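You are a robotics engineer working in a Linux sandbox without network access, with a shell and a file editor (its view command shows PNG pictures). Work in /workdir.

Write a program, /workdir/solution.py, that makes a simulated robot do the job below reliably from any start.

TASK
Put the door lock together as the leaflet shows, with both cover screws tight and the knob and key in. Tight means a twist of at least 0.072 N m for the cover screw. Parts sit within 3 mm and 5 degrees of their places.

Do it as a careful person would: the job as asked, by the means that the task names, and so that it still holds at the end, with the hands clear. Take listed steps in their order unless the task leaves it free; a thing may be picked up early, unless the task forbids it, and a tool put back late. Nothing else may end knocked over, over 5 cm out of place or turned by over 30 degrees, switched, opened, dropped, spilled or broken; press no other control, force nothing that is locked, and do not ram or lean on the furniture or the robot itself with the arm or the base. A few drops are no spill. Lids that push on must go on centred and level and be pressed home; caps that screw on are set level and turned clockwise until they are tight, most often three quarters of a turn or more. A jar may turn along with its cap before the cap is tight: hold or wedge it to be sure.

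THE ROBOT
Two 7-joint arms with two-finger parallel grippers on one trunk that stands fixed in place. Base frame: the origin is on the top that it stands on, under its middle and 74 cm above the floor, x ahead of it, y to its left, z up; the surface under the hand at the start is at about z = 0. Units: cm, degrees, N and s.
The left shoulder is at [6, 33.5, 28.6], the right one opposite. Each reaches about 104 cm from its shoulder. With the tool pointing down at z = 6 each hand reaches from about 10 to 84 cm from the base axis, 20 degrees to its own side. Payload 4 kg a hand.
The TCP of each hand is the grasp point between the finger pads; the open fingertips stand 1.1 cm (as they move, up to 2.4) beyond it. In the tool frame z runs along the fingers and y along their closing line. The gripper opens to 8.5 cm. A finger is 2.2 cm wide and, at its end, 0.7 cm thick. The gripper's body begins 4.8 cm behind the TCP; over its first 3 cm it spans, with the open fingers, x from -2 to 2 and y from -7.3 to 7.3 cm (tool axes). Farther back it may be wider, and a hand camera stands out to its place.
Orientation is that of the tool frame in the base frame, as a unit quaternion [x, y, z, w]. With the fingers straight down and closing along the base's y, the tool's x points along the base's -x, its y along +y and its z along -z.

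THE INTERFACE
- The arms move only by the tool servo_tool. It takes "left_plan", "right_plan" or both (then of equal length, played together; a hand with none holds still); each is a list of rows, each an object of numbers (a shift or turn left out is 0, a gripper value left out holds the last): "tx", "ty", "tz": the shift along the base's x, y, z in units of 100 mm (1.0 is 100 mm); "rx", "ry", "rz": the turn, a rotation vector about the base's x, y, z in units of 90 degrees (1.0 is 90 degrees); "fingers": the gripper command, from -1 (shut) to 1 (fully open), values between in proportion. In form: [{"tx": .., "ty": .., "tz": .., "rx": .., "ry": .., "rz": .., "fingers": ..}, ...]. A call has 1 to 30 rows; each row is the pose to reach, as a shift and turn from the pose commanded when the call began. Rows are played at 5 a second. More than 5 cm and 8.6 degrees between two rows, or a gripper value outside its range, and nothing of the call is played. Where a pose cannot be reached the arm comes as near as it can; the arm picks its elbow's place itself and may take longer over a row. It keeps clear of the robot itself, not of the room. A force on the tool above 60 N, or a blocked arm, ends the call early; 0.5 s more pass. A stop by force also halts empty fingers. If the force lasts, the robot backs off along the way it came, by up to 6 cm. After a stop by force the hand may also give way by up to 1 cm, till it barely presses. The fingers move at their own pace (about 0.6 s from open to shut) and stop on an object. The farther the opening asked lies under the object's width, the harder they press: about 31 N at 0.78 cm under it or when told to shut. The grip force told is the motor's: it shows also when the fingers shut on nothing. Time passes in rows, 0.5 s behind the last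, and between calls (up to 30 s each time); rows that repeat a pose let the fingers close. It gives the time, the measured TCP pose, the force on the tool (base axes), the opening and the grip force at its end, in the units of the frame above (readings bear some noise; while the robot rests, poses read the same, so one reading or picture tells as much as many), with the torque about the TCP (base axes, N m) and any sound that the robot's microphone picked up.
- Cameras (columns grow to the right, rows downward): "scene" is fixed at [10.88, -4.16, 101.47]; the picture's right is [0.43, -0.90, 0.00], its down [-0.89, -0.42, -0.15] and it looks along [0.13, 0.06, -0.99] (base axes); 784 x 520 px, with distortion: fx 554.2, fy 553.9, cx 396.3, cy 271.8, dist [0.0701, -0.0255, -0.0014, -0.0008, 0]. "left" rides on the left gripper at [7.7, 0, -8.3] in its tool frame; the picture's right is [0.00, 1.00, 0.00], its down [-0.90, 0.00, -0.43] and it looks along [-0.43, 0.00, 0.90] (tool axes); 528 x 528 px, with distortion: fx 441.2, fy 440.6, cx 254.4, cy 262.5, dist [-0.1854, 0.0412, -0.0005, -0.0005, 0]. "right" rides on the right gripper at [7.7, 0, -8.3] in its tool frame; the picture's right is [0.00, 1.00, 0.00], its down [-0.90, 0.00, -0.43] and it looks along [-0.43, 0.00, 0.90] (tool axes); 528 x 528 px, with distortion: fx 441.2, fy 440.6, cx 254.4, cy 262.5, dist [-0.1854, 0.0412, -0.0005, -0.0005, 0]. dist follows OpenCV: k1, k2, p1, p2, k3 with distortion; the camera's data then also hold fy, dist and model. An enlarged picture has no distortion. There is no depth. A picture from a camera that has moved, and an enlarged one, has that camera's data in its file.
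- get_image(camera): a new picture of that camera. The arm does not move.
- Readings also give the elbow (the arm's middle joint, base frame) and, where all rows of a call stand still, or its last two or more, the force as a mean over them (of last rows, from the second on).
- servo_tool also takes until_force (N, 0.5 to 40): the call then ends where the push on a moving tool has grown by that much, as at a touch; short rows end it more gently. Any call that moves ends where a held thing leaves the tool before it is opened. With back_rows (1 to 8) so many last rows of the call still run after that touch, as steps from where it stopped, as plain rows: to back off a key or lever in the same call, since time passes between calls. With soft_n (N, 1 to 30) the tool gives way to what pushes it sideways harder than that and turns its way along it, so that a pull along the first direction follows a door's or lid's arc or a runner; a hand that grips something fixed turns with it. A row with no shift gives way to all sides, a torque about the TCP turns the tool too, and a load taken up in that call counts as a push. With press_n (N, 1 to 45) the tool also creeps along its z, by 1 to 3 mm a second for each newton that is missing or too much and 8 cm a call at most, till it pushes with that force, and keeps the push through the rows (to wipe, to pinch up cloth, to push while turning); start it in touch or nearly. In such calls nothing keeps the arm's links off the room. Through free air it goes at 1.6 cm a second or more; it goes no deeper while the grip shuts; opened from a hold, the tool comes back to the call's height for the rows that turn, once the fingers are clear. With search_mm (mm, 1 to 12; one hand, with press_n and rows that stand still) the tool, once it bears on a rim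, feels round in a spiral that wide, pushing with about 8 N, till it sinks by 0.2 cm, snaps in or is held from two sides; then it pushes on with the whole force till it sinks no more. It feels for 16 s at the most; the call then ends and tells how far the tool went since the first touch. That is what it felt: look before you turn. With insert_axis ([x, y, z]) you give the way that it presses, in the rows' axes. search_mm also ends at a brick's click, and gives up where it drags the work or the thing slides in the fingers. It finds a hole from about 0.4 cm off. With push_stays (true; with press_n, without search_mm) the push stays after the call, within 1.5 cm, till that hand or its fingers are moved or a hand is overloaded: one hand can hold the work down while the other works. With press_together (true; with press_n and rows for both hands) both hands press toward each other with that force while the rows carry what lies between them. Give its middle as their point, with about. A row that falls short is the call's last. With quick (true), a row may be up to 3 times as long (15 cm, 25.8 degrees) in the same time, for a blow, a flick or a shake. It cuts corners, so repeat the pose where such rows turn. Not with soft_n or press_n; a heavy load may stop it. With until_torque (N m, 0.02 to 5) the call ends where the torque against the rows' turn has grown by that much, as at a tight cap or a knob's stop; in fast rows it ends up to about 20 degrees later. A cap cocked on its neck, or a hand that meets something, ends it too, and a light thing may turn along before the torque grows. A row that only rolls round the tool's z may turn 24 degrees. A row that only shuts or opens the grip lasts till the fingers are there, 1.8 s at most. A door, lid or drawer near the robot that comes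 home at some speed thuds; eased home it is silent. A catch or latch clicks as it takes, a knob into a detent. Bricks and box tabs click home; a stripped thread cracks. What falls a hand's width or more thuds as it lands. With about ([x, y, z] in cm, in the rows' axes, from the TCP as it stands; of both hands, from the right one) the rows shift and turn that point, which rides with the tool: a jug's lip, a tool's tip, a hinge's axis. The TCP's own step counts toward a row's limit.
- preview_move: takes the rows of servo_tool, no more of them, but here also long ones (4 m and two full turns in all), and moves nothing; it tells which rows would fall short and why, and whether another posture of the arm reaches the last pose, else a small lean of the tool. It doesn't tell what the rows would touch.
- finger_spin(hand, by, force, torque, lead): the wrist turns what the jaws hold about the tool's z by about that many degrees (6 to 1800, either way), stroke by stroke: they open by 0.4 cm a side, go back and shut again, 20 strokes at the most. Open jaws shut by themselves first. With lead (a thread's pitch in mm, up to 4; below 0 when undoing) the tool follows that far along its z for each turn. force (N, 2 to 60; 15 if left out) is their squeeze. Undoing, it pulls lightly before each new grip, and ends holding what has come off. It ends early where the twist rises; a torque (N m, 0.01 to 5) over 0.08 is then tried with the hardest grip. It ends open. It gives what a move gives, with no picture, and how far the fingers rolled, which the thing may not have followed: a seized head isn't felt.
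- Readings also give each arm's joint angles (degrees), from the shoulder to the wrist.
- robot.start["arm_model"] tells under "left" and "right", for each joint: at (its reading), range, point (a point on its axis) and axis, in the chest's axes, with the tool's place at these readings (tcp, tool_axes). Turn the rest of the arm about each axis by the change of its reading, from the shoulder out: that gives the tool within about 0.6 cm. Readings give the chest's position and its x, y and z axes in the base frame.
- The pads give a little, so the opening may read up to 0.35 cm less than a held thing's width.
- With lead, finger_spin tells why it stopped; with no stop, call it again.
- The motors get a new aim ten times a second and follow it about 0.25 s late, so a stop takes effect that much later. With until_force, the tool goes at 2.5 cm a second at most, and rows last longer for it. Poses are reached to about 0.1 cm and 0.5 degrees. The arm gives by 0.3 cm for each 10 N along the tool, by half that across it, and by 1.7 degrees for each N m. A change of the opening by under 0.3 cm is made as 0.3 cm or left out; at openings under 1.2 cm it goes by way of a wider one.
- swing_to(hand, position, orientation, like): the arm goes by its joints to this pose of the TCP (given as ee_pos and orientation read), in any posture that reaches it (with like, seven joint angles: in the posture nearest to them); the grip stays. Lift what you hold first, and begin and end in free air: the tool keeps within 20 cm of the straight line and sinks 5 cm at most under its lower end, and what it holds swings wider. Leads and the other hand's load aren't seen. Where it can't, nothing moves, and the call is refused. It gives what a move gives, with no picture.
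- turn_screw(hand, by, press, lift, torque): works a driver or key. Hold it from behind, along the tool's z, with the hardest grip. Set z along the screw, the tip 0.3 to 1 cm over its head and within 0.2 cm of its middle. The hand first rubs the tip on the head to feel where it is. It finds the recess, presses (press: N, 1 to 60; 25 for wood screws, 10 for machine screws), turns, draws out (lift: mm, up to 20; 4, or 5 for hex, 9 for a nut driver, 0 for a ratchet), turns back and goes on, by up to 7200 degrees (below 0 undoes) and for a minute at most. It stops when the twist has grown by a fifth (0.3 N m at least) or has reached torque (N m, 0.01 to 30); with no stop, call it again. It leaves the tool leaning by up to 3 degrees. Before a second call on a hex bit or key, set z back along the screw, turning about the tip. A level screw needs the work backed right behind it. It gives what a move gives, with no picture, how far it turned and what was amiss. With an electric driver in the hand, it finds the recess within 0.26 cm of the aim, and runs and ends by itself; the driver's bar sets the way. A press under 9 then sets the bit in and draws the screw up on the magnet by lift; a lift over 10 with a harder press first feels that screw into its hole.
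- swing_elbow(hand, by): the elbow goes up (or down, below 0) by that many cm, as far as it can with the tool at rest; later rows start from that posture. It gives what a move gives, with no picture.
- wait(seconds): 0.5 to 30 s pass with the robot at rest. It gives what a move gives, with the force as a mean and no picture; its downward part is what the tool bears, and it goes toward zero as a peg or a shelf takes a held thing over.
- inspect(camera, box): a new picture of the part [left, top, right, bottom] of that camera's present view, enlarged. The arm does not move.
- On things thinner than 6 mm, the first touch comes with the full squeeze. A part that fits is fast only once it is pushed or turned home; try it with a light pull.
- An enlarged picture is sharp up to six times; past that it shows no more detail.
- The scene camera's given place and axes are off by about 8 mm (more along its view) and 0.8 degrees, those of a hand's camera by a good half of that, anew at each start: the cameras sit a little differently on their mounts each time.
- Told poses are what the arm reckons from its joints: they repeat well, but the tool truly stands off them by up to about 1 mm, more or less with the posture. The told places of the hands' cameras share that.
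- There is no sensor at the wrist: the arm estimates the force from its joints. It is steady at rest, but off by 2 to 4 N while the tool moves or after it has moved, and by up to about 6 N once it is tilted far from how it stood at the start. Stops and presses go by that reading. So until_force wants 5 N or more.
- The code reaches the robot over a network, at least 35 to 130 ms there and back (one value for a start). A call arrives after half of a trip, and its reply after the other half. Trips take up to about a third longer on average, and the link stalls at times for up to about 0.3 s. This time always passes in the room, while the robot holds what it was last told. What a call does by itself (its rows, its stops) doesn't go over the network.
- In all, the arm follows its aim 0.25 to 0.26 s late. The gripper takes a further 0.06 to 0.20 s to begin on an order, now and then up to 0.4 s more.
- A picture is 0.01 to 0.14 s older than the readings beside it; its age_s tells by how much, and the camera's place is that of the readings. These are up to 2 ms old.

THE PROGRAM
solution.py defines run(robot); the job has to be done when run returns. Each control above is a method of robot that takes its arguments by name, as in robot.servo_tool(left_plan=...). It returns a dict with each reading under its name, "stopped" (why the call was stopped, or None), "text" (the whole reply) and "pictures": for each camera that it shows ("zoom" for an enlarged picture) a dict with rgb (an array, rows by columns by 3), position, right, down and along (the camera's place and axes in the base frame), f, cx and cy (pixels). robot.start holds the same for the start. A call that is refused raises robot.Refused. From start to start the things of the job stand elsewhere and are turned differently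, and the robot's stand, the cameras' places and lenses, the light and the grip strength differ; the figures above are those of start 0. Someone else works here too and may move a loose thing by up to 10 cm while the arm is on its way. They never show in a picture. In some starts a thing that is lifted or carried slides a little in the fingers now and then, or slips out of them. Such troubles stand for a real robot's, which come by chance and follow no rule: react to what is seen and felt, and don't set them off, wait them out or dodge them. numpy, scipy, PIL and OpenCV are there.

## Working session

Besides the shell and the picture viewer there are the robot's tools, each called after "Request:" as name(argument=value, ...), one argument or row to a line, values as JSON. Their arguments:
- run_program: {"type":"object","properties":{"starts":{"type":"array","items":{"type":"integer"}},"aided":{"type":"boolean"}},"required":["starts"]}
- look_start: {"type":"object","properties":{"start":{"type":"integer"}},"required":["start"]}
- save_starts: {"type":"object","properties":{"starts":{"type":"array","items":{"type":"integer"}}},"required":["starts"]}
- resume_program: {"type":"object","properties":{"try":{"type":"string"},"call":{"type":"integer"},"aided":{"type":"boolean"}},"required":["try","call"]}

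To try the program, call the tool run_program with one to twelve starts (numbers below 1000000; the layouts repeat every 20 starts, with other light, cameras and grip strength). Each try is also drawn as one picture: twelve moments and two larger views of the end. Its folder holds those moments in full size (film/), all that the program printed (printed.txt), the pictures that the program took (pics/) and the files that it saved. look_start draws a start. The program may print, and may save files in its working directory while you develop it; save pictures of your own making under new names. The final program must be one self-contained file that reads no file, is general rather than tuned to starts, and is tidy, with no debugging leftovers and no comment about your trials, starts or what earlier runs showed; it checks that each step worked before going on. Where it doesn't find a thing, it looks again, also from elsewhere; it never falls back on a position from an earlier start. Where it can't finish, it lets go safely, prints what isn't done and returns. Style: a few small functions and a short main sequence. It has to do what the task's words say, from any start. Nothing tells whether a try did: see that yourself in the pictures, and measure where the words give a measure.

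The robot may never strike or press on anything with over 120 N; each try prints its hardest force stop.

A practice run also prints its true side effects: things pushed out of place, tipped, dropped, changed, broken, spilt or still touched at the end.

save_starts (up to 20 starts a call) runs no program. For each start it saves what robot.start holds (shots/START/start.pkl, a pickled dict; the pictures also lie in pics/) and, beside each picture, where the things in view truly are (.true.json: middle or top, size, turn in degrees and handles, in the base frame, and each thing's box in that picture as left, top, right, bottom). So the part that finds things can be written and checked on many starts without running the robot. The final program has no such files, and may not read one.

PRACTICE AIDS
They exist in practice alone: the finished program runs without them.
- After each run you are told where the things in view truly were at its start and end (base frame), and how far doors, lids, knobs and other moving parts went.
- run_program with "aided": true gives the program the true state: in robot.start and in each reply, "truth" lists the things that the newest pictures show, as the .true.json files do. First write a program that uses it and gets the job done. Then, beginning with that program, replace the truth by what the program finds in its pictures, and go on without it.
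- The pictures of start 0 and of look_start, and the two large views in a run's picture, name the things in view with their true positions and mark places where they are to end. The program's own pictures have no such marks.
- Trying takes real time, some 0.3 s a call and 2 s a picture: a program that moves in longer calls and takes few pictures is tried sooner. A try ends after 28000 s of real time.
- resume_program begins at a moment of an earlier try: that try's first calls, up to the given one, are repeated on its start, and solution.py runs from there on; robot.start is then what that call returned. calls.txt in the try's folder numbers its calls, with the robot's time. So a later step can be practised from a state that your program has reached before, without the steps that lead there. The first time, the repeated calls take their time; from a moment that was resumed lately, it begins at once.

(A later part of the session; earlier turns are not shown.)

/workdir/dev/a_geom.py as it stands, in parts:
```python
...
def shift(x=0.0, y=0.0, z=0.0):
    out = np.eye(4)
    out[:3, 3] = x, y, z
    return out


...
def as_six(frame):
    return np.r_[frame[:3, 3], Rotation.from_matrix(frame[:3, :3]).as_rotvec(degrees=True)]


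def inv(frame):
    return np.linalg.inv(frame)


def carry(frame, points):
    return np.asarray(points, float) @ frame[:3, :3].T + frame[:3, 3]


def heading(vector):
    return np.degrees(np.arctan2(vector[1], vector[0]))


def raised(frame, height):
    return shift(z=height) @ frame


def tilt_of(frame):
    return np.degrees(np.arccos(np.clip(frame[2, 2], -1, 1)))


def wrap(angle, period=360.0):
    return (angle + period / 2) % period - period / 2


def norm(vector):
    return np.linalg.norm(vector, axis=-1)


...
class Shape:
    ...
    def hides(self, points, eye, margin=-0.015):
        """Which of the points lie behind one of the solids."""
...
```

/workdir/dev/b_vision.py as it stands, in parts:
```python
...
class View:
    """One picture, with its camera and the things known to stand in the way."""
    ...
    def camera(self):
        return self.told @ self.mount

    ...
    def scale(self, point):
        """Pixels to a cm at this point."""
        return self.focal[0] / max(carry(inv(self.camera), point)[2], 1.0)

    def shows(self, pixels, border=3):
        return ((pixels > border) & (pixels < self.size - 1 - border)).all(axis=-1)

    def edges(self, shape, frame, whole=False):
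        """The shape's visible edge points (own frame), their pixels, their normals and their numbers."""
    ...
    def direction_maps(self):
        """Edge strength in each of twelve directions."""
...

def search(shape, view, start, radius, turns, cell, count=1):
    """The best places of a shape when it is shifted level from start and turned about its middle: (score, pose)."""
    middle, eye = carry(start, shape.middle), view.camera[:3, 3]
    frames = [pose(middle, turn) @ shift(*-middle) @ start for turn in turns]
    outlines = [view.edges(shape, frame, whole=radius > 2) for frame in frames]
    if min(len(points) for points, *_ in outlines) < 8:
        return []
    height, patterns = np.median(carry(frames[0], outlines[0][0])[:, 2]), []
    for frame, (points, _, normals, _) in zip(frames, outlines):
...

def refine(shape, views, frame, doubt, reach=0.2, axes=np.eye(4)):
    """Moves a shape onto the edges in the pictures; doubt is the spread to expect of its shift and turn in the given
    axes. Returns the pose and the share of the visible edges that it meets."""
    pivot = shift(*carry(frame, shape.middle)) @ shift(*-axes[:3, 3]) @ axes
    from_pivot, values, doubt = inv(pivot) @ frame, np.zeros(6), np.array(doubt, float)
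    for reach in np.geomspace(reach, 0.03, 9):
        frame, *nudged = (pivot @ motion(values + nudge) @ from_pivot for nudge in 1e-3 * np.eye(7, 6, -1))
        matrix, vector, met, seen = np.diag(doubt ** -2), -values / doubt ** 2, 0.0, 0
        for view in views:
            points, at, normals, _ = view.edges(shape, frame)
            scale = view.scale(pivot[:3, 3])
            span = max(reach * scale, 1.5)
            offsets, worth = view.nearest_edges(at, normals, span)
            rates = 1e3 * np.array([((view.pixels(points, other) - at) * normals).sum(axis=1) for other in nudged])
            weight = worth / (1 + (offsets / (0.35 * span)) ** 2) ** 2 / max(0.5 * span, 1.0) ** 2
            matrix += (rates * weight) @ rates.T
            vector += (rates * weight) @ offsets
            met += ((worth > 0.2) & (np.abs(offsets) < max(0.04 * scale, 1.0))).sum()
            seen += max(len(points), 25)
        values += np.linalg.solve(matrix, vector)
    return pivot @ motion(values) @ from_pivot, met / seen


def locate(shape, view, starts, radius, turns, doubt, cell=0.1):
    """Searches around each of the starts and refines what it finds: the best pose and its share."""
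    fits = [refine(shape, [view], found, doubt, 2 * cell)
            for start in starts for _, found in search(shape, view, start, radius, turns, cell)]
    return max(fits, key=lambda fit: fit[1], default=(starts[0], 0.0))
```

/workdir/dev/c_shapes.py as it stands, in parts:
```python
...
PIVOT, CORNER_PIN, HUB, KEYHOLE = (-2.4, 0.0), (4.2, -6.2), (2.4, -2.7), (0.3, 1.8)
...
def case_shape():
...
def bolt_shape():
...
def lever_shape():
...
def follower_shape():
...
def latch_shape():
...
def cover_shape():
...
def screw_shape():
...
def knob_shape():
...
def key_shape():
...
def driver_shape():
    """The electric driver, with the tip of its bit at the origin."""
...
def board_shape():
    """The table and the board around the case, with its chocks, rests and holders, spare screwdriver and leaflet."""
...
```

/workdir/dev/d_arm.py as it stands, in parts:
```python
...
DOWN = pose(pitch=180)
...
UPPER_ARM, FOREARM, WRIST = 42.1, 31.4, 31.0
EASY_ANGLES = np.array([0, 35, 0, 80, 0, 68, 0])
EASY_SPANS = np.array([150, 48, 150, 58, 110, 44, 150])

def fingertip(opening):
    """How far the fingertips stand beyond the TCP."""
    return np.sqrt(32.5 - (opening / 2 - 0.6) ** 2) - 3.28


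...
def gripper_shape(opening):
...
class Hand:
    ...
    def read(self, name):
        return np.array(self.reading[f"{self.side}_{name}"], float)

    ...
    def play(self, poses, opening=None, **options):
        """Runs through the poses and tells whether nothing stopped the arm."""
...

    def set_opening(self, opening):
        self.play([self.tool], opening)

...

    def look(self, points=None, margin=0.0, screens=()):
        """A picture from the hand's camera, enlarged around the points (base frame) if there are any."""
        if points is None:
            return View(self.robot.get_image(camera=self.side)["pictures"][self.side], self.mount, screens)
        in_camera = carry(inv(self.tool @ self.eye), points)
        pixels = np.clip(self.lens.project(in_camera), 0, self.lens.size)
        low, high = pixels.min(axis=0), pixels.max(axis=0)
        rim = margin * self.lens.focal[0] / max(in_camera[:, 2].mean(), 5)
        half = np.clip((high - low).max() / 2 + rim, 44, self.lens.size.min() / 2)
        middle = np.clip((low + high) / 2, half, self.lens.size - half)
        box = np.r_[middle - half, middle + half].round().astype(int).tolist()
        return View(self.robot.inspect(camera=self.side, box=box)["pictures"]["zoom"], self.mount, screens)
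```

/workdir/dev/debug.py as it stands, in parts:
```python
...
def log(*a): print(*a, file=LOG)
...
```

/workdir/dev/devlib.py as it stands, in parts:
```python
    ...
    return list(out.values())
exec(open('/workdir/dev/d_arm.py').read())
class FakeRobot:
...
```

```bash
cd /workdir && python3 - <<'E'
s=open('dev/b_vision.py').read()
a=s.index('def search('); b=s.index('def refine(')
s=s[:a]+'''def level_grid(middle, cells, cell):
    steps = cell * np.arange(-cells, cells + 1)
    return np.stack(np.broadcast_arrays(middle[0] + steps[:, None], middle[1] + steps, middle[2]), axis=-1)


def edge_scores(shape, view, frames, cells, cell):
    """How well the picture's edges fit the shape at each of the frames, for each level shift."""
    middle, eye = carry(frames[0], shape.middle), view.camera[:3, 3]
    outlines = [view.edges(shape, frame, whole=cells * cell > 3) for frame in frames]
    scores = np.zeros((len(frames), 2 * cells + 1, 2 * cells + 1), np.float32)
    if min(len(points) for points, *_ in outlines) < 8:
        return scores
    middle[2], patterns = np.median(carry(frames[0], outlines[0][0])[:, 2]), []
    for frame, (points, _, normals, _) in zip(frames, outlines):
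        some = np.linspace(0, len(points) - 1, min(len(points), 120)).astype(int)
        rays = carry(frame, points[some]) - eye
        flat = (eye - middle + rays * (middle[2] - eye[2]) / rays[:, 2:])[:, :2]
        patterns.append(((flat / cell).round().astype(int), (heading(normals[some].T) / 15).round().astype(int) % 12))
    rim = max(np.abs(spots).max() for spots, _ in patterns)
    grid = view.pixels(level_grid(middle, cells + rim, cell)).astype(np.float32)
    spread = np.ones((2 * round(0.6 * cell * view.scale(middle)) + 1,) * 2, np.uint8)
    maps = np.array([cv2.remap(cv2.dilate(m, spread), grid, None, cv2.INTER_LINEAR) for m in view.direction_maps()])
    maps -= 0.8 * maps.mean(axis=0)
    for score, (spots, ways) in zip(scores, patterns):
        weights = np.exp(3 * np.cos(np.pi / 6 * (ways[:, None] - ways))).sum(axis=1) ** -0.5
        for (i, j), way, weight in zip(spots + rim, ways, np.float32(weights / weights.sum())):
            score += weight * maps[way, i:i + len(score), j:j + len(score)]
    return scores


def colour_scores(shape, view, frames, cells, cell):
    """How well the shape's silhouette stands out from an even ground at each of the frames, for each level shift."""
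    middle, eye, rim = carry(frames[0], shape.middle), view.camera[:3, 3], int((shape.radius + 0.6) / cell)
    pixels, patch = view.pixels(level_grid(middle, cells + rim, cell)), level_grid(middle, rim, cell)
    sharp = cv2.blur(view.rgb, (max(1, round(cell * view.scale(middle))) | 1,) * 2)
    rgb = cv2.remap(sharp, pixels.astype(np.float32), None, cv2.INTER_LINEAR).astype(np.float32)
    light = rgb.mean(axis=2, keepdims=True) + 15
    tint = np.dstack([rgb / light, 0.06 * np.log(light)])
    tint, scores = np.dstack([tint, norm(tint) ** 2]), []
    for frame in frames:
        inside, close, around = (shape.hides(carry(inv(frame), patch.reshape(-1, 3)), carry(inv(frame), eye), margin)
                                 .reshape(patch.shape[:2]) for margin in (-0.03, 0.1, 0.45))
        own, ground = (cv2.filter2D(tint, -1, np.float32(mask / mask.sum())) for mask in (inside, around & ~close))
        own_spread, ground_spread = (mean[..., 4] - norm(mean[..., :4]) ** 2 for mean in (own, ground))
        contrast = norm((own - ground)[..., :4]) ** 2
        scores.append(contrast / (contrast + 0.7 * own_spread + 7 * ground_spread + 0.005))
    return (np.array(scores) * view.shows(pixels))[:, rim:-rim, rim:-rim]


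def search(shape, view, start, radius, turns, cell, count=1, scoring=edge_scores):
    """The best places of a shape when it is shifted level from start and turned about its middle: (score, pose)."""
    middle, cells = carry(start, shape.middle), int(np.ceil(radius / cell))
    frames = [pose(middle, turn) @ shift(*-middle) @ start for turn in turns]
    scores, found, gap = scoring(shape, view, frames, cells, cell), [], round(1 / cell)
    for _ in range(count):
        k, i, j = np.unravel_index(scores.argmax(), scores.shape)
        found.append((scores[k, i, j], shift(cell * (i - cells), cell * (j - cells)) @ frames[k]))
        scores[:, max(0, i - gap):i + gap + 1, max(0, j - gap):j + gap + 1] = -1
    return found


'''+s[b:]
a=s.index('def locate(')
s=s[:a]+'''def locate(shape, view, starts, radius, turns, doubt, cell=0.1, scoring=edge_scores):
    """Searches around each of the starts and refines what it finds: the best pose and its share."""
    found = [search(shape, view, start, radius, turns, cell, 1, scoring)[0][1] for start in starts]
    return max((refine(shape, [view], frame, doubt, 2 * cell) for frame in found), key=lambda fit: fit[1])
'''
open('dev/b_vision.py','w').write(s)

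s=open('dev/d_arm.py').read()
s=s.replace('''EASY_ANGLES = np.array([0, 35, 0, 80, 0, 68, 0])
EASY_SPANS = np.array([150, 48, 150, 58, 110, 44, 150])''','''EASY_ANGLES = np.array([0, 35, 0, 80, 0, 60, 0])
EASY_SPANS = np.array([150, 50, 150, 61, 115, 52, 155])''')
s=s.replace("def look(self, points=None, margin=0.0, screens=()):","def picture(self, points=None, margin=0.0):")
s=s.replace('''            return View(self.robot.get_image(camera=self.side)["pictures"][self.side], self.mount, screens)''','''            return self.robot.get_image(camera=self.side)["pictures"][self.side]''')
s=s.replace('''        return View(self.robot.inspect(camera=self.side, box=box)["pictures"]["zoom"], self.mount, screens)''','''        return self.robot.inspect(camera=self.side, box=box)["pictures"]["zoom"]''')
s=s.replace('''    def set_opening(''','''    def is_at(self, target):
        off = as_six(inv(target) @ self.tool)
        return norm(off[:3]) < 0.5 and norm(off[3:]) < 3

    def settle(self, target, points):
        """Comes down onto the target again and again till these points (tool frame) stand true to it.
        The joints stick, so a small step is best made as part of a longer one."""
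        for _ in range(6):
            if norm((carry(self.tool, points) - carry(target, points))[:, :2]).max() < 0.025:
                return
            self.play([raised(target, height) for height in (0.3, 0.6, 0.6, 0.4, 0.2, 0.0)])

    def lower(self, depth, force=6.0, step=0.25):
        """Goes straight down and tells whether it got there without meeting anything."""
        start = self.tool
        return self.play([raised(start, -down) for down in np.linspace(0, depth, int(depth / step) + 2)[1:]],
                         until_force=force)

    def set_opening(''')
open('dev/d_arm.py','w').write(s)
E
cat > dev/e_parts.py <<'E'


# ---------------------------------------------------------------- the things on the table

class Thing:
    """Something on the table, with its pose where that is known."""

    def __init__(self, name, shape):
        self.name, self.shape = name, shape
        self.holder, self.frame = None, None

    @property
    def pose(self):
        return self.frame if self.holder is None else self.holder.tool @ self.frame

    @pose.setter
    def pose(self, frame):
        self.frame = frame if self.holder is None else inv(self.holder.tool) @ frame

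    def hand_to(self, holder):
        frame, self.holder = self.pose, holder
        self.pose = frame

    @property
    def middle(self):
        return carry(self.pose, self.shape.middle)


class Part(Thing):
    """A thing to be handled. The pads go to the pinch point, where it is width wide, with their tips one of the
    depths below it; across is the gripper's yaw on it, or None if it is round. It looks the same after a turn by
    period. home is its holder (case frame), rests are the ways it may lie on a level surface."""

    def __init__(self, name, shape, pinch, width, depths, across=None, period=360, home=None, rests=(np.eye(4),)):
        super().__init__(name, shape)
        self.pinch, self.width, self.depths, self.across = pinch, width, depths, across
        self.period, self.home, self.rests = period, home, rests
        self.scoring = colour_scores if shape.radius < 1.3 else edge_scores
        self.shading = 0.25 if shape.radius < 1.3 else 1.0

    def grip_yaws(self, frame):
        if tilt_of(frame) > 40:
            return heading(frame[:, 2]) + np.array([0, 180])
        if self.across is None:
            return np.arange(0, 360, 20)
        return heading(frame[:, 0]) + self.across + np.array([0, 180])

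    def grip(self, frame, yaw, lean, depth):
        """The tool's pose on the part lying at frame, at the possible yaw nearest to the given one."""
        yaw = min(self.grip_yaws(frame), key=lambda other: abs(wrap(other - yaw)))
        if tilt_of(frame) > 40:
            base = pose(carry(frame, self.pinch), yaw)
        else:
            base = frame @ pose(self.pinch, yaw - heading(frame[:, 0]))
        sin, cos = np.sin(np.radians(abs(lean))), np.cos(np.radians(lean))
        from_corner = min(1.1, 0.6 * depth / max(sin, 0.01))
        from_tip = (depth - from_corner * sin) / cos
        return base @ pose(pitch=lean) @ DOWN @ shift(np.sign(lean) * (1.1 - from_corner), 0,
                                                      from_tip - fingertip(self.width))


def lock_parts():
    tilted = [shift(z=-0.3), pose((0, 0, -1), roll=12), pose((0, 0, 1.2), roll=-15)]
    parts = [Part("dead bolt", bolt_shape(), (0, 8.85, 1.24), 2.58, [0.44], 90, rests=tilted),
             Part("latch", latch_shape(), (0, 3.62, 0.55), 0.6, [0.4], 90),
             Part("knob", knob_shape(), (0, 0, 6), 4.8, [1.4], period=90),
             Part("follower", follower_shape(), (0, 0, 1.7), 1.8, [0.5]),
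             Part("cover", cover_shape(), (*HUB, 0.85), 2.58, [0.45], heading(HUB) + 90, home=shift(-6, -19.5, 1.2)),
             Part("key", key_shape(), (0, 0, 6.05), 0.42, [1.0], 0, home=shift(13.7, 4, 0.2)),
             Part("driver", driver_shape(), (0, 0, 18.5), 4.2, [3.0], 0, home=shift(13, -25, 0.6))]
    parts += [Part(f"lever {n}", lever_shape(), (0, 2.3, 0.15), 2.2, [0.3, 0.1], 90, home=shift(x, 31.05, 0.8))
              for n, x in enumerate((4.4, -1.8, -8), 1)]
    parts += [Part(f"screw {n}", screw_shape(), (0, 0, 1.95), 0.9, [0.4], period=0,
                   rests=[pose((0, 0, 0.19), pitch=82)]) for n in (1, 2)]
    return {part.name: part for part in parts}
E
git mv 2>/dev/null; mv dev/e_bench.py dev/f_bench.py; python3 - <<'E'
exec(open('/workdir/dev/devlib.py').read()); exec(open('/workdir/dev/e_parts.py').read())
P=lock_parts(); s=P['screw 1']; F=s.rests[0]
for lean in (0,30,50,-50):
    T=s.grip(F,0,lean,.4); c=carry(T,[(-1.1,0,fingertip(.9)),(1.1,0,fingertip(.9))]); print(lean,c.round(2).tolist(),carry(F,s.pinch).round(2), carry(inv(F),c)[:,2].round(2))
print({k:round(p.shape.radius,2) for k,p in P.items()},[len(p.shape.skin) for p in P.values()],len(gripper_shape(2.0).skin),len(board_shape().skin),len(case_shape().skin))
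E
```

```text
0 [[3.03, 0.0, 0.06], [0.83, 0.0, 0.06]] [1.93 0.   0.46] [2.98 0.81]
30 [[2.25, 0.0, 0.06], [0.35, 0.0, 1.16]] [1.93 0.   0.46] [2.21 0.48]
50 [[1.94, 0.0, 0.06], [0.53, 0.0, 1.75]] [1.93 0.   0.46] [1.9  0.74]
-50 [[3.33, 0.0, 1.75], [1.92, 0.0, 0.06]] [1.93 0.   0.46] [3.52 1.88]
{'dead bolt': np.float64(5.32), 'latch': np.float64(7.02), 'knob': np.float64(3.87), 'follower': np.float64(1.71), 'cover': np.float64(9.33), 'key': np.float64(3.63), 'driver': np.float64(11.26), 'lever 1': np.float64(2.64), 'lever 2': np.float64(2.64), 'lever 3': np.float64(2.64), 'screw 1': np.float64(1.12), 'screw 2': np.float64(1.12)} [216, 448, 462, 196, 408, 188, 836, 136, 136, 136, 43, 43] 514 2157 1114
```

```bash
cd /workdir && ls -la . dev && cat build.sh && wc -l dev/*.py
```

```text
.:
total 92
drwxr-xr-x  9 agent agent  4096 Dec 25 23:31 .
drwxr-xr-x 22 root  root   4096 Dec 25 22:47 ..
drwxr-xr-x  2 agent agent  4096 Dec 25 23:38 __pycache__
-rwxr-xr-x  1 agent agent   269 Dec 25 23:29 build.sh
drwxr-xr-x  2 agent agent  4096 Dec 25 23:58 dev
-rw-r--r--  1 agent agent   757 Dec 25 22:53 mont.py
drwxr-xr-x  2 agent agent  4096 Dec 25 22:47 pics
-rw-r--r--  1 agent agent   403 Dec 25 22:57 pk.py
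-rw-r--r--  1 agent agent  1343 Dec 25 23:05 rect.py
drwxr-xr-x 17 agent agent  4096 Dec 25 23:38 runs
drwxr-xr-x 22 agent agent  4096 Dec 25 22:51 shots
-rw-r--r--  1 agent agent 36749 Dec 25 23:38 solution.py
drwxr-xr-x  3 agent agent  4096 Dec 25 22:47 start0
drwxr-xr-x  2 agent agent  4096 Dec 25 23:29 tmp

dev:
total 156
drwxr-xr-x 2 agent agent  4096 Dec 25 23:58 .
drwxr-xr-x 9 agent agent  4096 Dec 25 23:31 ..
-rw-r--r-- 1 agent agent  7280 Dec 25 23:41 a_geom.py
-rw-r--r-- 1 agent agent 10624 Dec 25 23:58 b_vision.py
-rw-r--r-- 1 agent agent  6206 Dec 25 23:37 c_shapes.py
-rw-r--r-- 1 agent agent   769 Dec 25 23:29 cal1.py
-rw-r--r-- 1 agent agent  1667 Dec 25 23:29 cal2.py
-rw-r--r-- 1 agent agent  8919 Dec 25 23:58 d_arm.py
-rw-r--r-- 1 agent agent  1046 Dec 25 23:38 debug.py
-rw-r--r-- 1 agent agent  5466 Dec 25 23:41 devlib.py
-rw-r--r-- 1 agent agent  2564 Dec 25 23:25 dims.py
-rw-r--r-- 1 agent agent  3692 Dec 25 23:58 e_parts.py
-rw-r--r-- 1 agent agent  1334 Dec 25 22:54 exp1.py
-rw-r--r-- 1 agent agent  1347 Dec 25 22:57 exp2.py
-rw-r--r-- 1 agent agent  1578 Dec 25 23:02 exp3.py
-rw-r--r-- 1 agent agent   857 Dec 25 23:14 exp4.py
-rw-r--r-- 1 agent agent  1604 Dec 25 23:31 exp5.py
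-rw-r--r-- 1 agent agent   788 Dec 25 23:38 exp6.py
-rw-r--r-- 1 agent agent  5056 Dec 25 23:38 f_bench.py
-rw-r--r-- 1 agent agent  1522 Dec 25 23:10 fit1.py
-rw-r--r-- 1 agent agent  1230 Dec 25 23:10 fit2.py
-rw-r--r-- 1 agent agent  1330 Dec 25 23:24 fit3.py
-rw-r--r-- 1 agent agent   996 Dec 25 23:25 fit4.py
-rw-r--r-- 1 agent agent   951 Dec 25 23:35 k1.py
-rw-r--r-- 1 agent agent  2038 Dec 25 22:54 lib0.py
-rw-r--r-- 1 agent agent  1112 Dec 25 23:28 ov1.py
-rw-r--r-- 1 agent agent   552 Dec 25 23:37 t1.py
-rw-r--r-- 1 agent agent  1416 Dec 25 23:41 t2.py
-rw-r--r-- 1 agent agent  1735 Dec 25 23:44 t3.py
-rw-r--r-- 1 agent agent   823 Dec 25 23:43 t4.py
-rw-r--r-- 1 agent agent  2776 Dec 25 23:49 t5.py
#!/bin/bash
# ./build.sh [files in dev to append]  (default: the final sequence)
cd /workdir/dev
if [ $# -eq 0 ]; then cat [a-y]_*.py z_main.py > ../solution.py; else cat [a-y]_*.py "$@" > ../solution.py; fi
python3 -m py_compile ../solution.py && wc -l ../solution.py
  192 dev/a_geom.py
  180 dev/b_vision.py
  152 dev/c_shapes.py
   17 dev/cal1.py
   31 dev/cal2.py
  187 dev/d_arm.py
   17 dev/debug.py
   89 dev/devlib.py
   50 dev/dims.py
   75 dev/e_parts.py
   23 dev/exp1.py
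   22 dev/exp2.py
   38 dev/exp3.py
   18 dev/exp4.py
   27 dev/exp5.py
   15 dev/exp6.py
  114 dev/f_bench.py
   30 dev/fit1.py
   22 dev/fit2.py
   29 dev/fit3.py
   13 dev/fit4.py
   15 dev/k1.py
   42 dev/lib0.py
   17 dev/ov1.py
   10 dev/t1.py
   25 dev/t2.py
   34 dev/t3.py
   16 dev/t4.py
   49 dev/t5.py
 1549 total
```

```bash
cd /workdir && cat dev/a_geom.py dev/b_vision.py
```

```text
import functools
import itertools

import cv2
import numpy as np
from scipy.optimize import least_squares
from scipy.spatial import ConvexHull
from scipy.spatial.transform import Rotation


# ---------------------------------------------------------------- poses (4 x 4, cm and degrees)

def pose(at=(0, 0, 0), yaw=0.0, pitch=0.0, roll=0.0):
    angles = np.radians([yaw, pitch, roll])
    (cy, cp, cr), (sy, sp, sr) = np.cos(angles), np.sin(angles)
    return np.array([[cy * cp, cy * sp * sr - sy * cr, cy * sp * cr + sy * sr, at[0]],
                     [sy * cp, sy * sp * sr + cy * cr, sy * sp * cr - cy * sr, at[1]],
                     [-sp, cp * sr, cp * cr, at[2]], [0, 0, 0, 1]])


def shift(x=0.0, y=0.0, z=0.0):
    out = np.eye(4)
    out[:3, 3] = x, y, z
    return out


def motion(six):
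    """The pose made of a shift and a rotation vector."""
    out = shift(*six[:3])
    out[:3, :3] = cv2.Rodrigues(np.radians(np.asarray(six[3:6], float)))[0]
    return out


def as_six(frame):
    return np.r_[frame[:3, 3], Rotation.from_matrix(frame[:3, :3]).as_rotvec(degrees=True)]


def inv(frame):
    return np.linalg.inv(frame)


def carry(frame, points):
    return np.asarray(points, float) @ frame[:3, :3].T + frame[:3, 3]


def heading(vector):
    return np.degrees(np.arctan2(vector[1], vector[0]))


def raised(frame, height):
    return shift(z=height) @ frame


def tilt_of(frame):
    return np.degrees(np.arccos(np.clip(frame[2, 2], -1, 1)))


def wrap(angle, period=360.0):
    return (angle + period / 2) % period - period / 2


def norm(vector):
    return np.linalg.norm(vector, axis=-1)


# ---------------------------------------------------------------- shapes

def rectangle(x0, x1, y0, y1):
    return [(x0, y0), (x1, y0), (x1, y1), (x0, y1)]


def circle(x, y, radius, sides=24):
    turn = np.linspace(0, 2 * np.pi, sides, endpoint=False)
    return np.c_[x + radius * np.cos(turn), y + radius * np.sin(turn)]


def level(corners, z):
    return np.c_[np.asarray(corners, float), np.full(len(corners), z)]


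class Shape:
    """A rigid thing: the sharp edges and round bodies that a camera sees, and the convex solids that it fills."""

    def __init__(self, spacing):
        self.spacing = spacing
        self.lines, self.tubes = np.zeros((0, 6)), np.zeros((0, 7))
        self.balls, self.solids, self.skin = [], [], np.zeros((0, 3))

    @property
    def middle(self):
        return (self.skin.min(axis=0) + self.skin.max(axis=0)) / 2

    @property
    def radius(self):
        return norm(self.skin - self.middle).max()

    def count(self, length):
        return max(1, round(length / self.spacing))

    def along(self, start, end):
        """Rows of a point and the direction, spread evenly from start to end."""
        start, way = np.array(start, float), np.subtract(end, start)
        n = self.count(norm(way))
        return np.c_[start + np.outer((np.arange(n) + 0.5) / n, way), np.tile(way / norm(way), (n, 1))]

    def line(self, start, end):
        self.lines = np.r_[self.lines, self.along(start, end)]

    def path(self, corners, z):
        for start, end in itertools.pairwise(level(corners, z)):
            self.line(start, end)

    def loop(self, corners, z):
        self.path([*corners, corners[0]], z)

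    def ring(self, x, y, radius, z):
        self.loop(circle(x, y, radius / np.cos(np.pi / 24)), z)

    def solid(self, corners):
        hull = ConvexHull(corners)
        self.solids.append((np.unique(hull.equations.round(6), axis=0), hull.min_bound, hull.max_bound))
        pairs = {tuple(sorted(pair)) for face in hull.simplices for pair in itertools.combinations(face, 2)}
        points = np.concatenate([self.skin] + [np.linspace(a, b, 2 + int(norm(b - a) / max(self.spacing, 0.5)))
                                               for a, b in hull.points[list(pairs)]])
        self.skin = points[np.unique((points / max(self.spacing, 0.3)).round(), axis=0, return_index=True)[1]]

    def slab(self, corners, z0, z1):
        self.solid(np.r_[level(corners, z0), level(corners, z1)])

    def prism(self, corners, z0, z1, solid=True):
        self.loop(corners, z0)
        self.loop(corners, z1)
        for x, y in corners:
            self.line((x, y, z0), (x, y, z1))
        if solid:
            self.slab(corners, z0, z1)

    def tube(self, start, end, radius):
        rows = self.along(start, end)
        self.tubes = np.r_[self.tubes, np.c_[rows, np.full(len(rows), radius)]]

    def post(self, x, y, radius, z0, z1, rims=()):
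        self.tube((x, y, z0), (x, y, z1), radius)
        self.slab(circle(x, y, radius, 10), z0, z1)
        for z in rims:
            self.ring(x, y, radius, z)

    def ball(self, centre, radii):
        self.balls.append((np.array(centre, float), np.array(radii, float)))
        rings = [level(circle(0, 0, np.cos(up), 10), np.sin(up)) for up in np.radians([-75, -35, 0, 35, 75])]
        self.solid(centre + np.concatenate(rings) * radii)

    def all_edges(self, eye):
        """Points and directions of the sharp edges and of the round bodies' outlines from an eye, hidden or not."""
        rows = [self.lines]
        centre, axis, radius = self.tubes[:, :3], self.tubes[:, 3:6], self.tubes[:, 6:]
        side = np.cross(axis, eye - centre)
        far = np.maximum(norm(side)[:, None], radius)
        for sign in (-1, 1):
            out = radius / far * np.cross(side, axis) + sign * np.sqrt(1 - (radius / far) ** 2) * side
            rows.append(np.c_[centre + radius / far * out, axis])
        for centre, radii in self.balls:
            toward = (eye - centre) / radii
            first = np.cross(toward, (0.6, 0.8, 0.0))
            axes = np.array([first, np.cross(toward, first)])
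            axes *= np.sqrt(1 - norm(toward) ** -2) / norm(axes)[:, None]
            rim = circle(0, 0, 1, 100)
            rows.append(np.c_[centre + radii * (toward / (toward @ toward) + rim @ axes),
                              (rim[:, ::-1] * (-1, 1)) @ axes * radii / radii.max()])
        rows = np.concatenate(rows)
        return rows[:, :3], rows[:, 3:]

    def solids_near(self, points, margin):
        low, high = points.min(axis=0, initial=1e6) - margin, points.max(axis=0, initial=-1e6) + margin
        return [planes for planes, start, end in self.solids if (start < high).all() and (end > low).all()]

    def hides(self, points, eye, margin=-0.015):
        """Which of the points lie behind one of the solids."""
        hidden = np.zeros(len(points), bool)
        for planes in self.solids_near(np.r_[points, [eye]], margin):
            outside = points @ planes[:, :3].T + planes[:, 3] - margin
            rate = (eye - points) @ planes[:, :3].T
            cut = -outside / np.where(np.abs(rate) < 1e-9, 1e-9, rate)
            enter = np.where(rate < -1e-9, cut, 0).max(axis=1)
            leave = np.where(rate >= -1e-9, cut, 1).min(axis=1)
            hidden |= np.maximum(enter, 0) < np.minimum(leave, 1)
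        return hidden

    def distance(self, points, limit):
        """How near the points come to the solids, told up to the limit."""
        return min([limit] + [(points @ planes[:, :3].T + planes[:, 3]).max(axis=1).min()
                              for planes in self.solids_near(points, limit)])


# ---------------------------------------------------------------- seeing

class View:
    """One picture, with its camera and the things known to stand in the way."""

    def __init__(self, picture, mount=np.eye(4), screens=(), shading=1.0):
        self.picture, self.mount, self.screens = picture, mount, list(screens)
        self.told = np.eye(4)
        self.told[:3] = np.c_[picture["right"], picture["down"], picture["along"], picture["position"]]
        self.focal = np.array([picture["f"], picture.get("fy", picture["f"])])
        self.centre = np.array([picture["cx"], picture["cy"]]) - PIXEL_MIDDLE
        self.lens = picture.get("dist")
        self.rgb = picture["rgb"]
        self.size = np.array(self.rgb.shape[1::-1])
        smooth = cv2.GaussianBlur(self.rgb.astype(np.float32), (0, 0), 0.9)
        smooth *= (150 / (smooth.mean(axis=2, keepdims=True) + 15)) ** (1 - shading)
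        self.slopes = [cv2.Sobel(smooth, cv2.CV_32F, *d, ksize=3, scale=1 / 8) for d in ((1, 0), (0, 1))]
        self.noise = float(np.median(norm(self.slopes[0])))
        self.by_direction = None

    @property
    def camera(self):
        return self.told @ self.mount

    def pixels(self, points, frame=np.eye(4)):
        return self.project(carry(inv(self.camera) @ frame, points))

    def project(self, points):
        flat = points[..., :2] / np.maximum(points[..., 2:], 0.1)
        if self.lens is not None:
            k1, k2, p1, p2, _ = self.lens
            x, y = flat[..., 0], flat[..., 1]
            r2 = np.minimum(x * x + y * y, 1.2)
            grow = 1 + k1 * r2 + k2 * r2 * r2
            flat = np.stack([x * grow + 2 * p1 * x * y + p2 * (r2 + 2 * x * x),
                             y * grow + 2 * p2 * x * y + p1 * (r2 + 2 * y * y)], axis=-1)
        return flat * self.focal + self.centre

    def scale(self, point):
        """Pixels to a cm at this point."""
        return self.focal[0] / max(carry(inv(self.camera), point)[2], 1.0)

    def shows(self, pixels, border=3):
        return ((pixels > border) & (pixels < self.size - 1 - border)).all(axis=-1)

    def edges(self, shape, frame, whole=False):
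        """The shape's visible edge points (own frame), their pixels, their normals and their numbers."""
        eye = self.camera[:3, 3]
        points, tangents = shape.all_edges(carry(inv(frame), eye))
        at = self.pixels(points, frame)
        along = self.pixels(points + 0.01 * tangents, frame) - at
        keep = np.flatnonzero((whole | self.shows(at)) & (norm(along) > 0.003 * self.scale(frame[:3, 3])))
        keep = keep[~shape.hides(points[keep], carry(inv(frame), eye))]
        for screen, place, margin in () if whole else self.screens:
            keep = keep[~screen.hides(carry(inv(place) @ frame, points[keep]), carry(inv(place), eye), margin)]
        along = along[keep] / norm(along[keep])[:, None]
        return points[keep], at[keep], np.c_[-along[:, 1], along[:, 0]], keep

    def strength(self, slope):
        slope = np.maximum(slope - 1.5 * self.noise, 0)
        return slope / (slope + 4.0)

    def nearest_edges(self, at, normals, reach):
        """For each pixel the offset along its normal to the best edge within reach, and that edge's strength."""
        if not len(at):
            return np.zeros(0), np.zeros(0)
        offsets = np.arange(-np.ceil(reach) - 1, np.ceil(reach) + 1.1, 0.5)
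        grid = (at[:, None] + offsets[:, None] * normals[:, None]).astype(np.float32)
        gx, gy = (cv2.remap(g, grid, None, cv2.INTER_CUBIC) for g in self.slopes)
        nx, ny = normals[:, 0, None, None], normals[:, 1, None, None]
        across, along = norm(gx * nx + gy * ny), norm(gy * nx - gx * ny)
        left, middle, right = across[:, :-2], across[:, 1:-1], across[:, 2:]
        worth = self.strength(middle - 1.5 * along[:, 1:-1]) * (middle >= left) * (middle > right)
        best = (worth * np.exp(-1.5 * (offsets[1:-1] / reach) ** 2)).argmax(axis=1)
        left, middle, right, worth = (a[np.arange(len(at)), best] for a in (left, middle, right, worth))
        fine = np.clip(0.25 * (right - left) / np.maximum(2 * middle - left - right, 1e-6), -0.25, 0.25)
        return offsets[1 + best] + fine, worth

    def direction_maps(self):
        """Edge strength in each of twelve directions."""
        if self.by_direction is None:
            gx, gy = self.slopes
            xx, xy, yy = (gx * gx).sum(2), (gx * gy).sum(2), (gy * gy).sum(2)
            double = np.arctan2(2 * xy, xx - yy)
            strength = self.strength(np.sqrt(np.hypot(xx - yy, 2 * xy)))
            self.by_direction = [strength * np.exp(4 * (np.cos(double - k * np.pi / 6) - 1)).astype(np.float32)
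                                 for k in range(12)]
        return self.by_direction


def level_grid(middle, cells, cell):
    steps = cell * np.arange(-cells, cells + 1)
    return np.stack(np.broadcast_arrays(middle[0] + steps[:, None], middle[1] + steps, middle[2]), axis=-1)


def edge_scores(shape, view, frames, cells, cell):
    """How well the picture's edges fit the shape at each of the frames, for each level shift."""
    middle, eye = carry(frames[0], shape.middle), view.camera[:3, 3]
    outlines = [view.edges(shape, frame, whole=cells * cell > 3) for frame in frames]
    scores = np.zeros((len(frames), 2 * cells + 1, 2 * cells + 1), np.float32)
    if min(len(points) for points, *_ in outlines) < 8:
        return scores
    middle[2], patterns = np.median(carry(frames[0], outlines[0][0])[:, 2]), []
    for frame, (points, _, normals, _) in zip(frames, outlines):
        some = np.linspace(0, len(points) - 1, min(len(points), 120)).astype(int)
        rays = carry(frame, points[some]) - eye
        flat = (eye - middle + rays * (middle[2] - eye[2]) / rays[:, 2:])[:, :2]
        patterns.append(((flat / cell).round().astype(int), (heading(normals[some].T) / 15).round().astype(int) % 12))
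    rim = max(np.abs(spots).max() for spots, _ in patterns)
    grid = view.pixels(level_grid(middle, cells + rim, cell)).astype(np.float32)
    spread = np.ones((2 * round(0.6 * cell * view.scale(middle)) + 1,) * 2, np.uint8)
    maps = np.array([cv2.remap(cv2.dilate(m, spread), grid, None, cv2.INTER_LINEAR) for m in view.direction_maps()])
    maps -= 0.8 * maps.mean(axis=0)
    for score, (spots, ways) in zip(scores, patterns):
        weights = np.exp(3 * np.cos(np.pi / 6 * (ways[:, None] - ways))).sum(axis=1) ** -0.5
        for (i, j), way, weight in zip(spots + rim, ways, np.float32(weights / weights.sum())):
            score += weight * maps[way, i:i + len(score), j:j + len(score)]
    return scores


def colour_scores(shape, view, frames, cells, cell):
    """How well the shape's silhouette stands out from an even ground at each of the frames, for each level shift."""
    middle, eye, rim = carry(frames[0], shape.middle), view.camera[:3, 3], int((shape.radius + 0.6) / cell)
    pixels, patch = view.pixels(level_grid(middle, cells + rim, cell)), level_grid(middle, rim, cell)
    sharp = cv2.blur(view.rgb, (max(1, round(cell * view.scale(middle))) | 1,) * 2)
    rgb = cv2.remap(sharp, pixels.astype(np.float32), None, cv2.INTER_LINEAR).astype(np.float32)
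    light = rgb.mean(axis=2, keepdims=True) + 15
    tint = np.dstack([rgb / light, 0.06 * np.log(light)])
    tint, scores = np.dstack([tint, norm(tint) ** 2]), []
    for frame in frames:
        inside, close, around = (shape.hides(carry(inv(frame), patch.reshape(-1, 3)), carry(inv(frame), eye), margin)
                                 .reshape(patch.shape[:2]) for margin in (-0.03, 0.1, 0.45))
        own, ground = (cv2.filter2D(tint, -1, np.float32(mask / mask.sum())) for mask in (inside, around & ~close))
        own_spread, ground_spread = (mean[..., 4] - norm(mean[..., :4]) ** 2 for mean in (own, ground))
        contrast = norm((own - ground)[..., :4]) ** 2
        scores.append(contrast / (contrast + 0.7 * own_spread + 7 * ground_spread + 0.005))
    return (np.array(scores) * view.shows(pixels))[:, rim:-rim, rim:-rim]


def search(shape, view, start, radius, turns, cell, count=1, scoring=edge_scores):
    """The best places of a shape when it is shifted level from start and turned about its middle: (score, pose)."""
    middle, cells = carry(start, shape.middle), int(np.ceil(radius / cell))
    frames = [pose(middle, turn) @ shift(*-middle) @ start for turn in turns]
    scores, found, gap = scoring(shape, view, frames, cells, cell), [], round(1 / cell)
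    for _ in range(count):
        k, i, j = np.unravel_index(scores.argmax(), scores.shape)
        found.append((scores[k, i, j], shift(cell * (i - cells), cell * (j - cells)) @ frames[k]))
        scores[:, max(0, i - gap):i + gap + 1, max(0, j - gap):j + gap + 1] = -1
    return found


def refine(shape, views, frame, doubt, reach=0.2, axes=np.eye(4)):
    """Moves a shape onto the edges in the pictures; doubt is the spread to expect of its shift and turn in the given
    axes. Returns the pose and the share of the visible edges that it meets."""
    pivot = shift(*carry(frame, shape.middle)) @ shift(*-axes[:3, 3]) @ axes
    from_pivot, values, doubt = inv(pivot) @ frame, np.zeros(6), np.array(doubt, float)
    for reach in np.geomspace(reach, 0.03, 9):
        frame, *nudged = (pivot @ motion(values + nudge) @ from_pivot for nudge in 1e-3 * np.eye(7, 6, -1))
        matrix, vector, met, seen = np.diag(doubt ** -2), -values / doubt ** 2, 0.0, 0
        for view in views:
            points, at, normals, _ = view.edges(shape, frame)
            scale = view.scale(pivot[:3, 3])
            span = max(reach * scale, 1.5)
            offsets, worth = view.nearest_edges(at, normals, span)
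            rates = 1e3 * np.array([((view.pixels(points, other) - at) * normals).sum(axis=1) for other in nudged])
            weight = worth / (1 + (offsets / (0.35 * span)) ** 2) ** 2 / max(0.5 * span, 1.0) ** 2
            matrix += (rates * weight) @ rates.T
            vector += (rates * weight) @ offsets
            met += ((worth > 0.2) & (np.abs(offsets) < max(0.04 * scale, 1.0))).sum()
            seen += max(len(points), 25)
        values += np.linalg.solve(matrix, vector)
    return pivot @ motion(values) @ from_pivot, met / seen


def locate(shape, view, starts, radius, turns, doubt, cell=0.1, scoring=edge_scores):
    """Searches around each of the starts and refines what it finds: the best pose and its share."""
    found = [search(shape, view, start, radius, turns, cell, 1, scoring)[0][1] for start in starts]
    return max((refine(shape, [view], frame, doubt, 2 * cell) for frame in found), key=lambda fit: fit[1])
```

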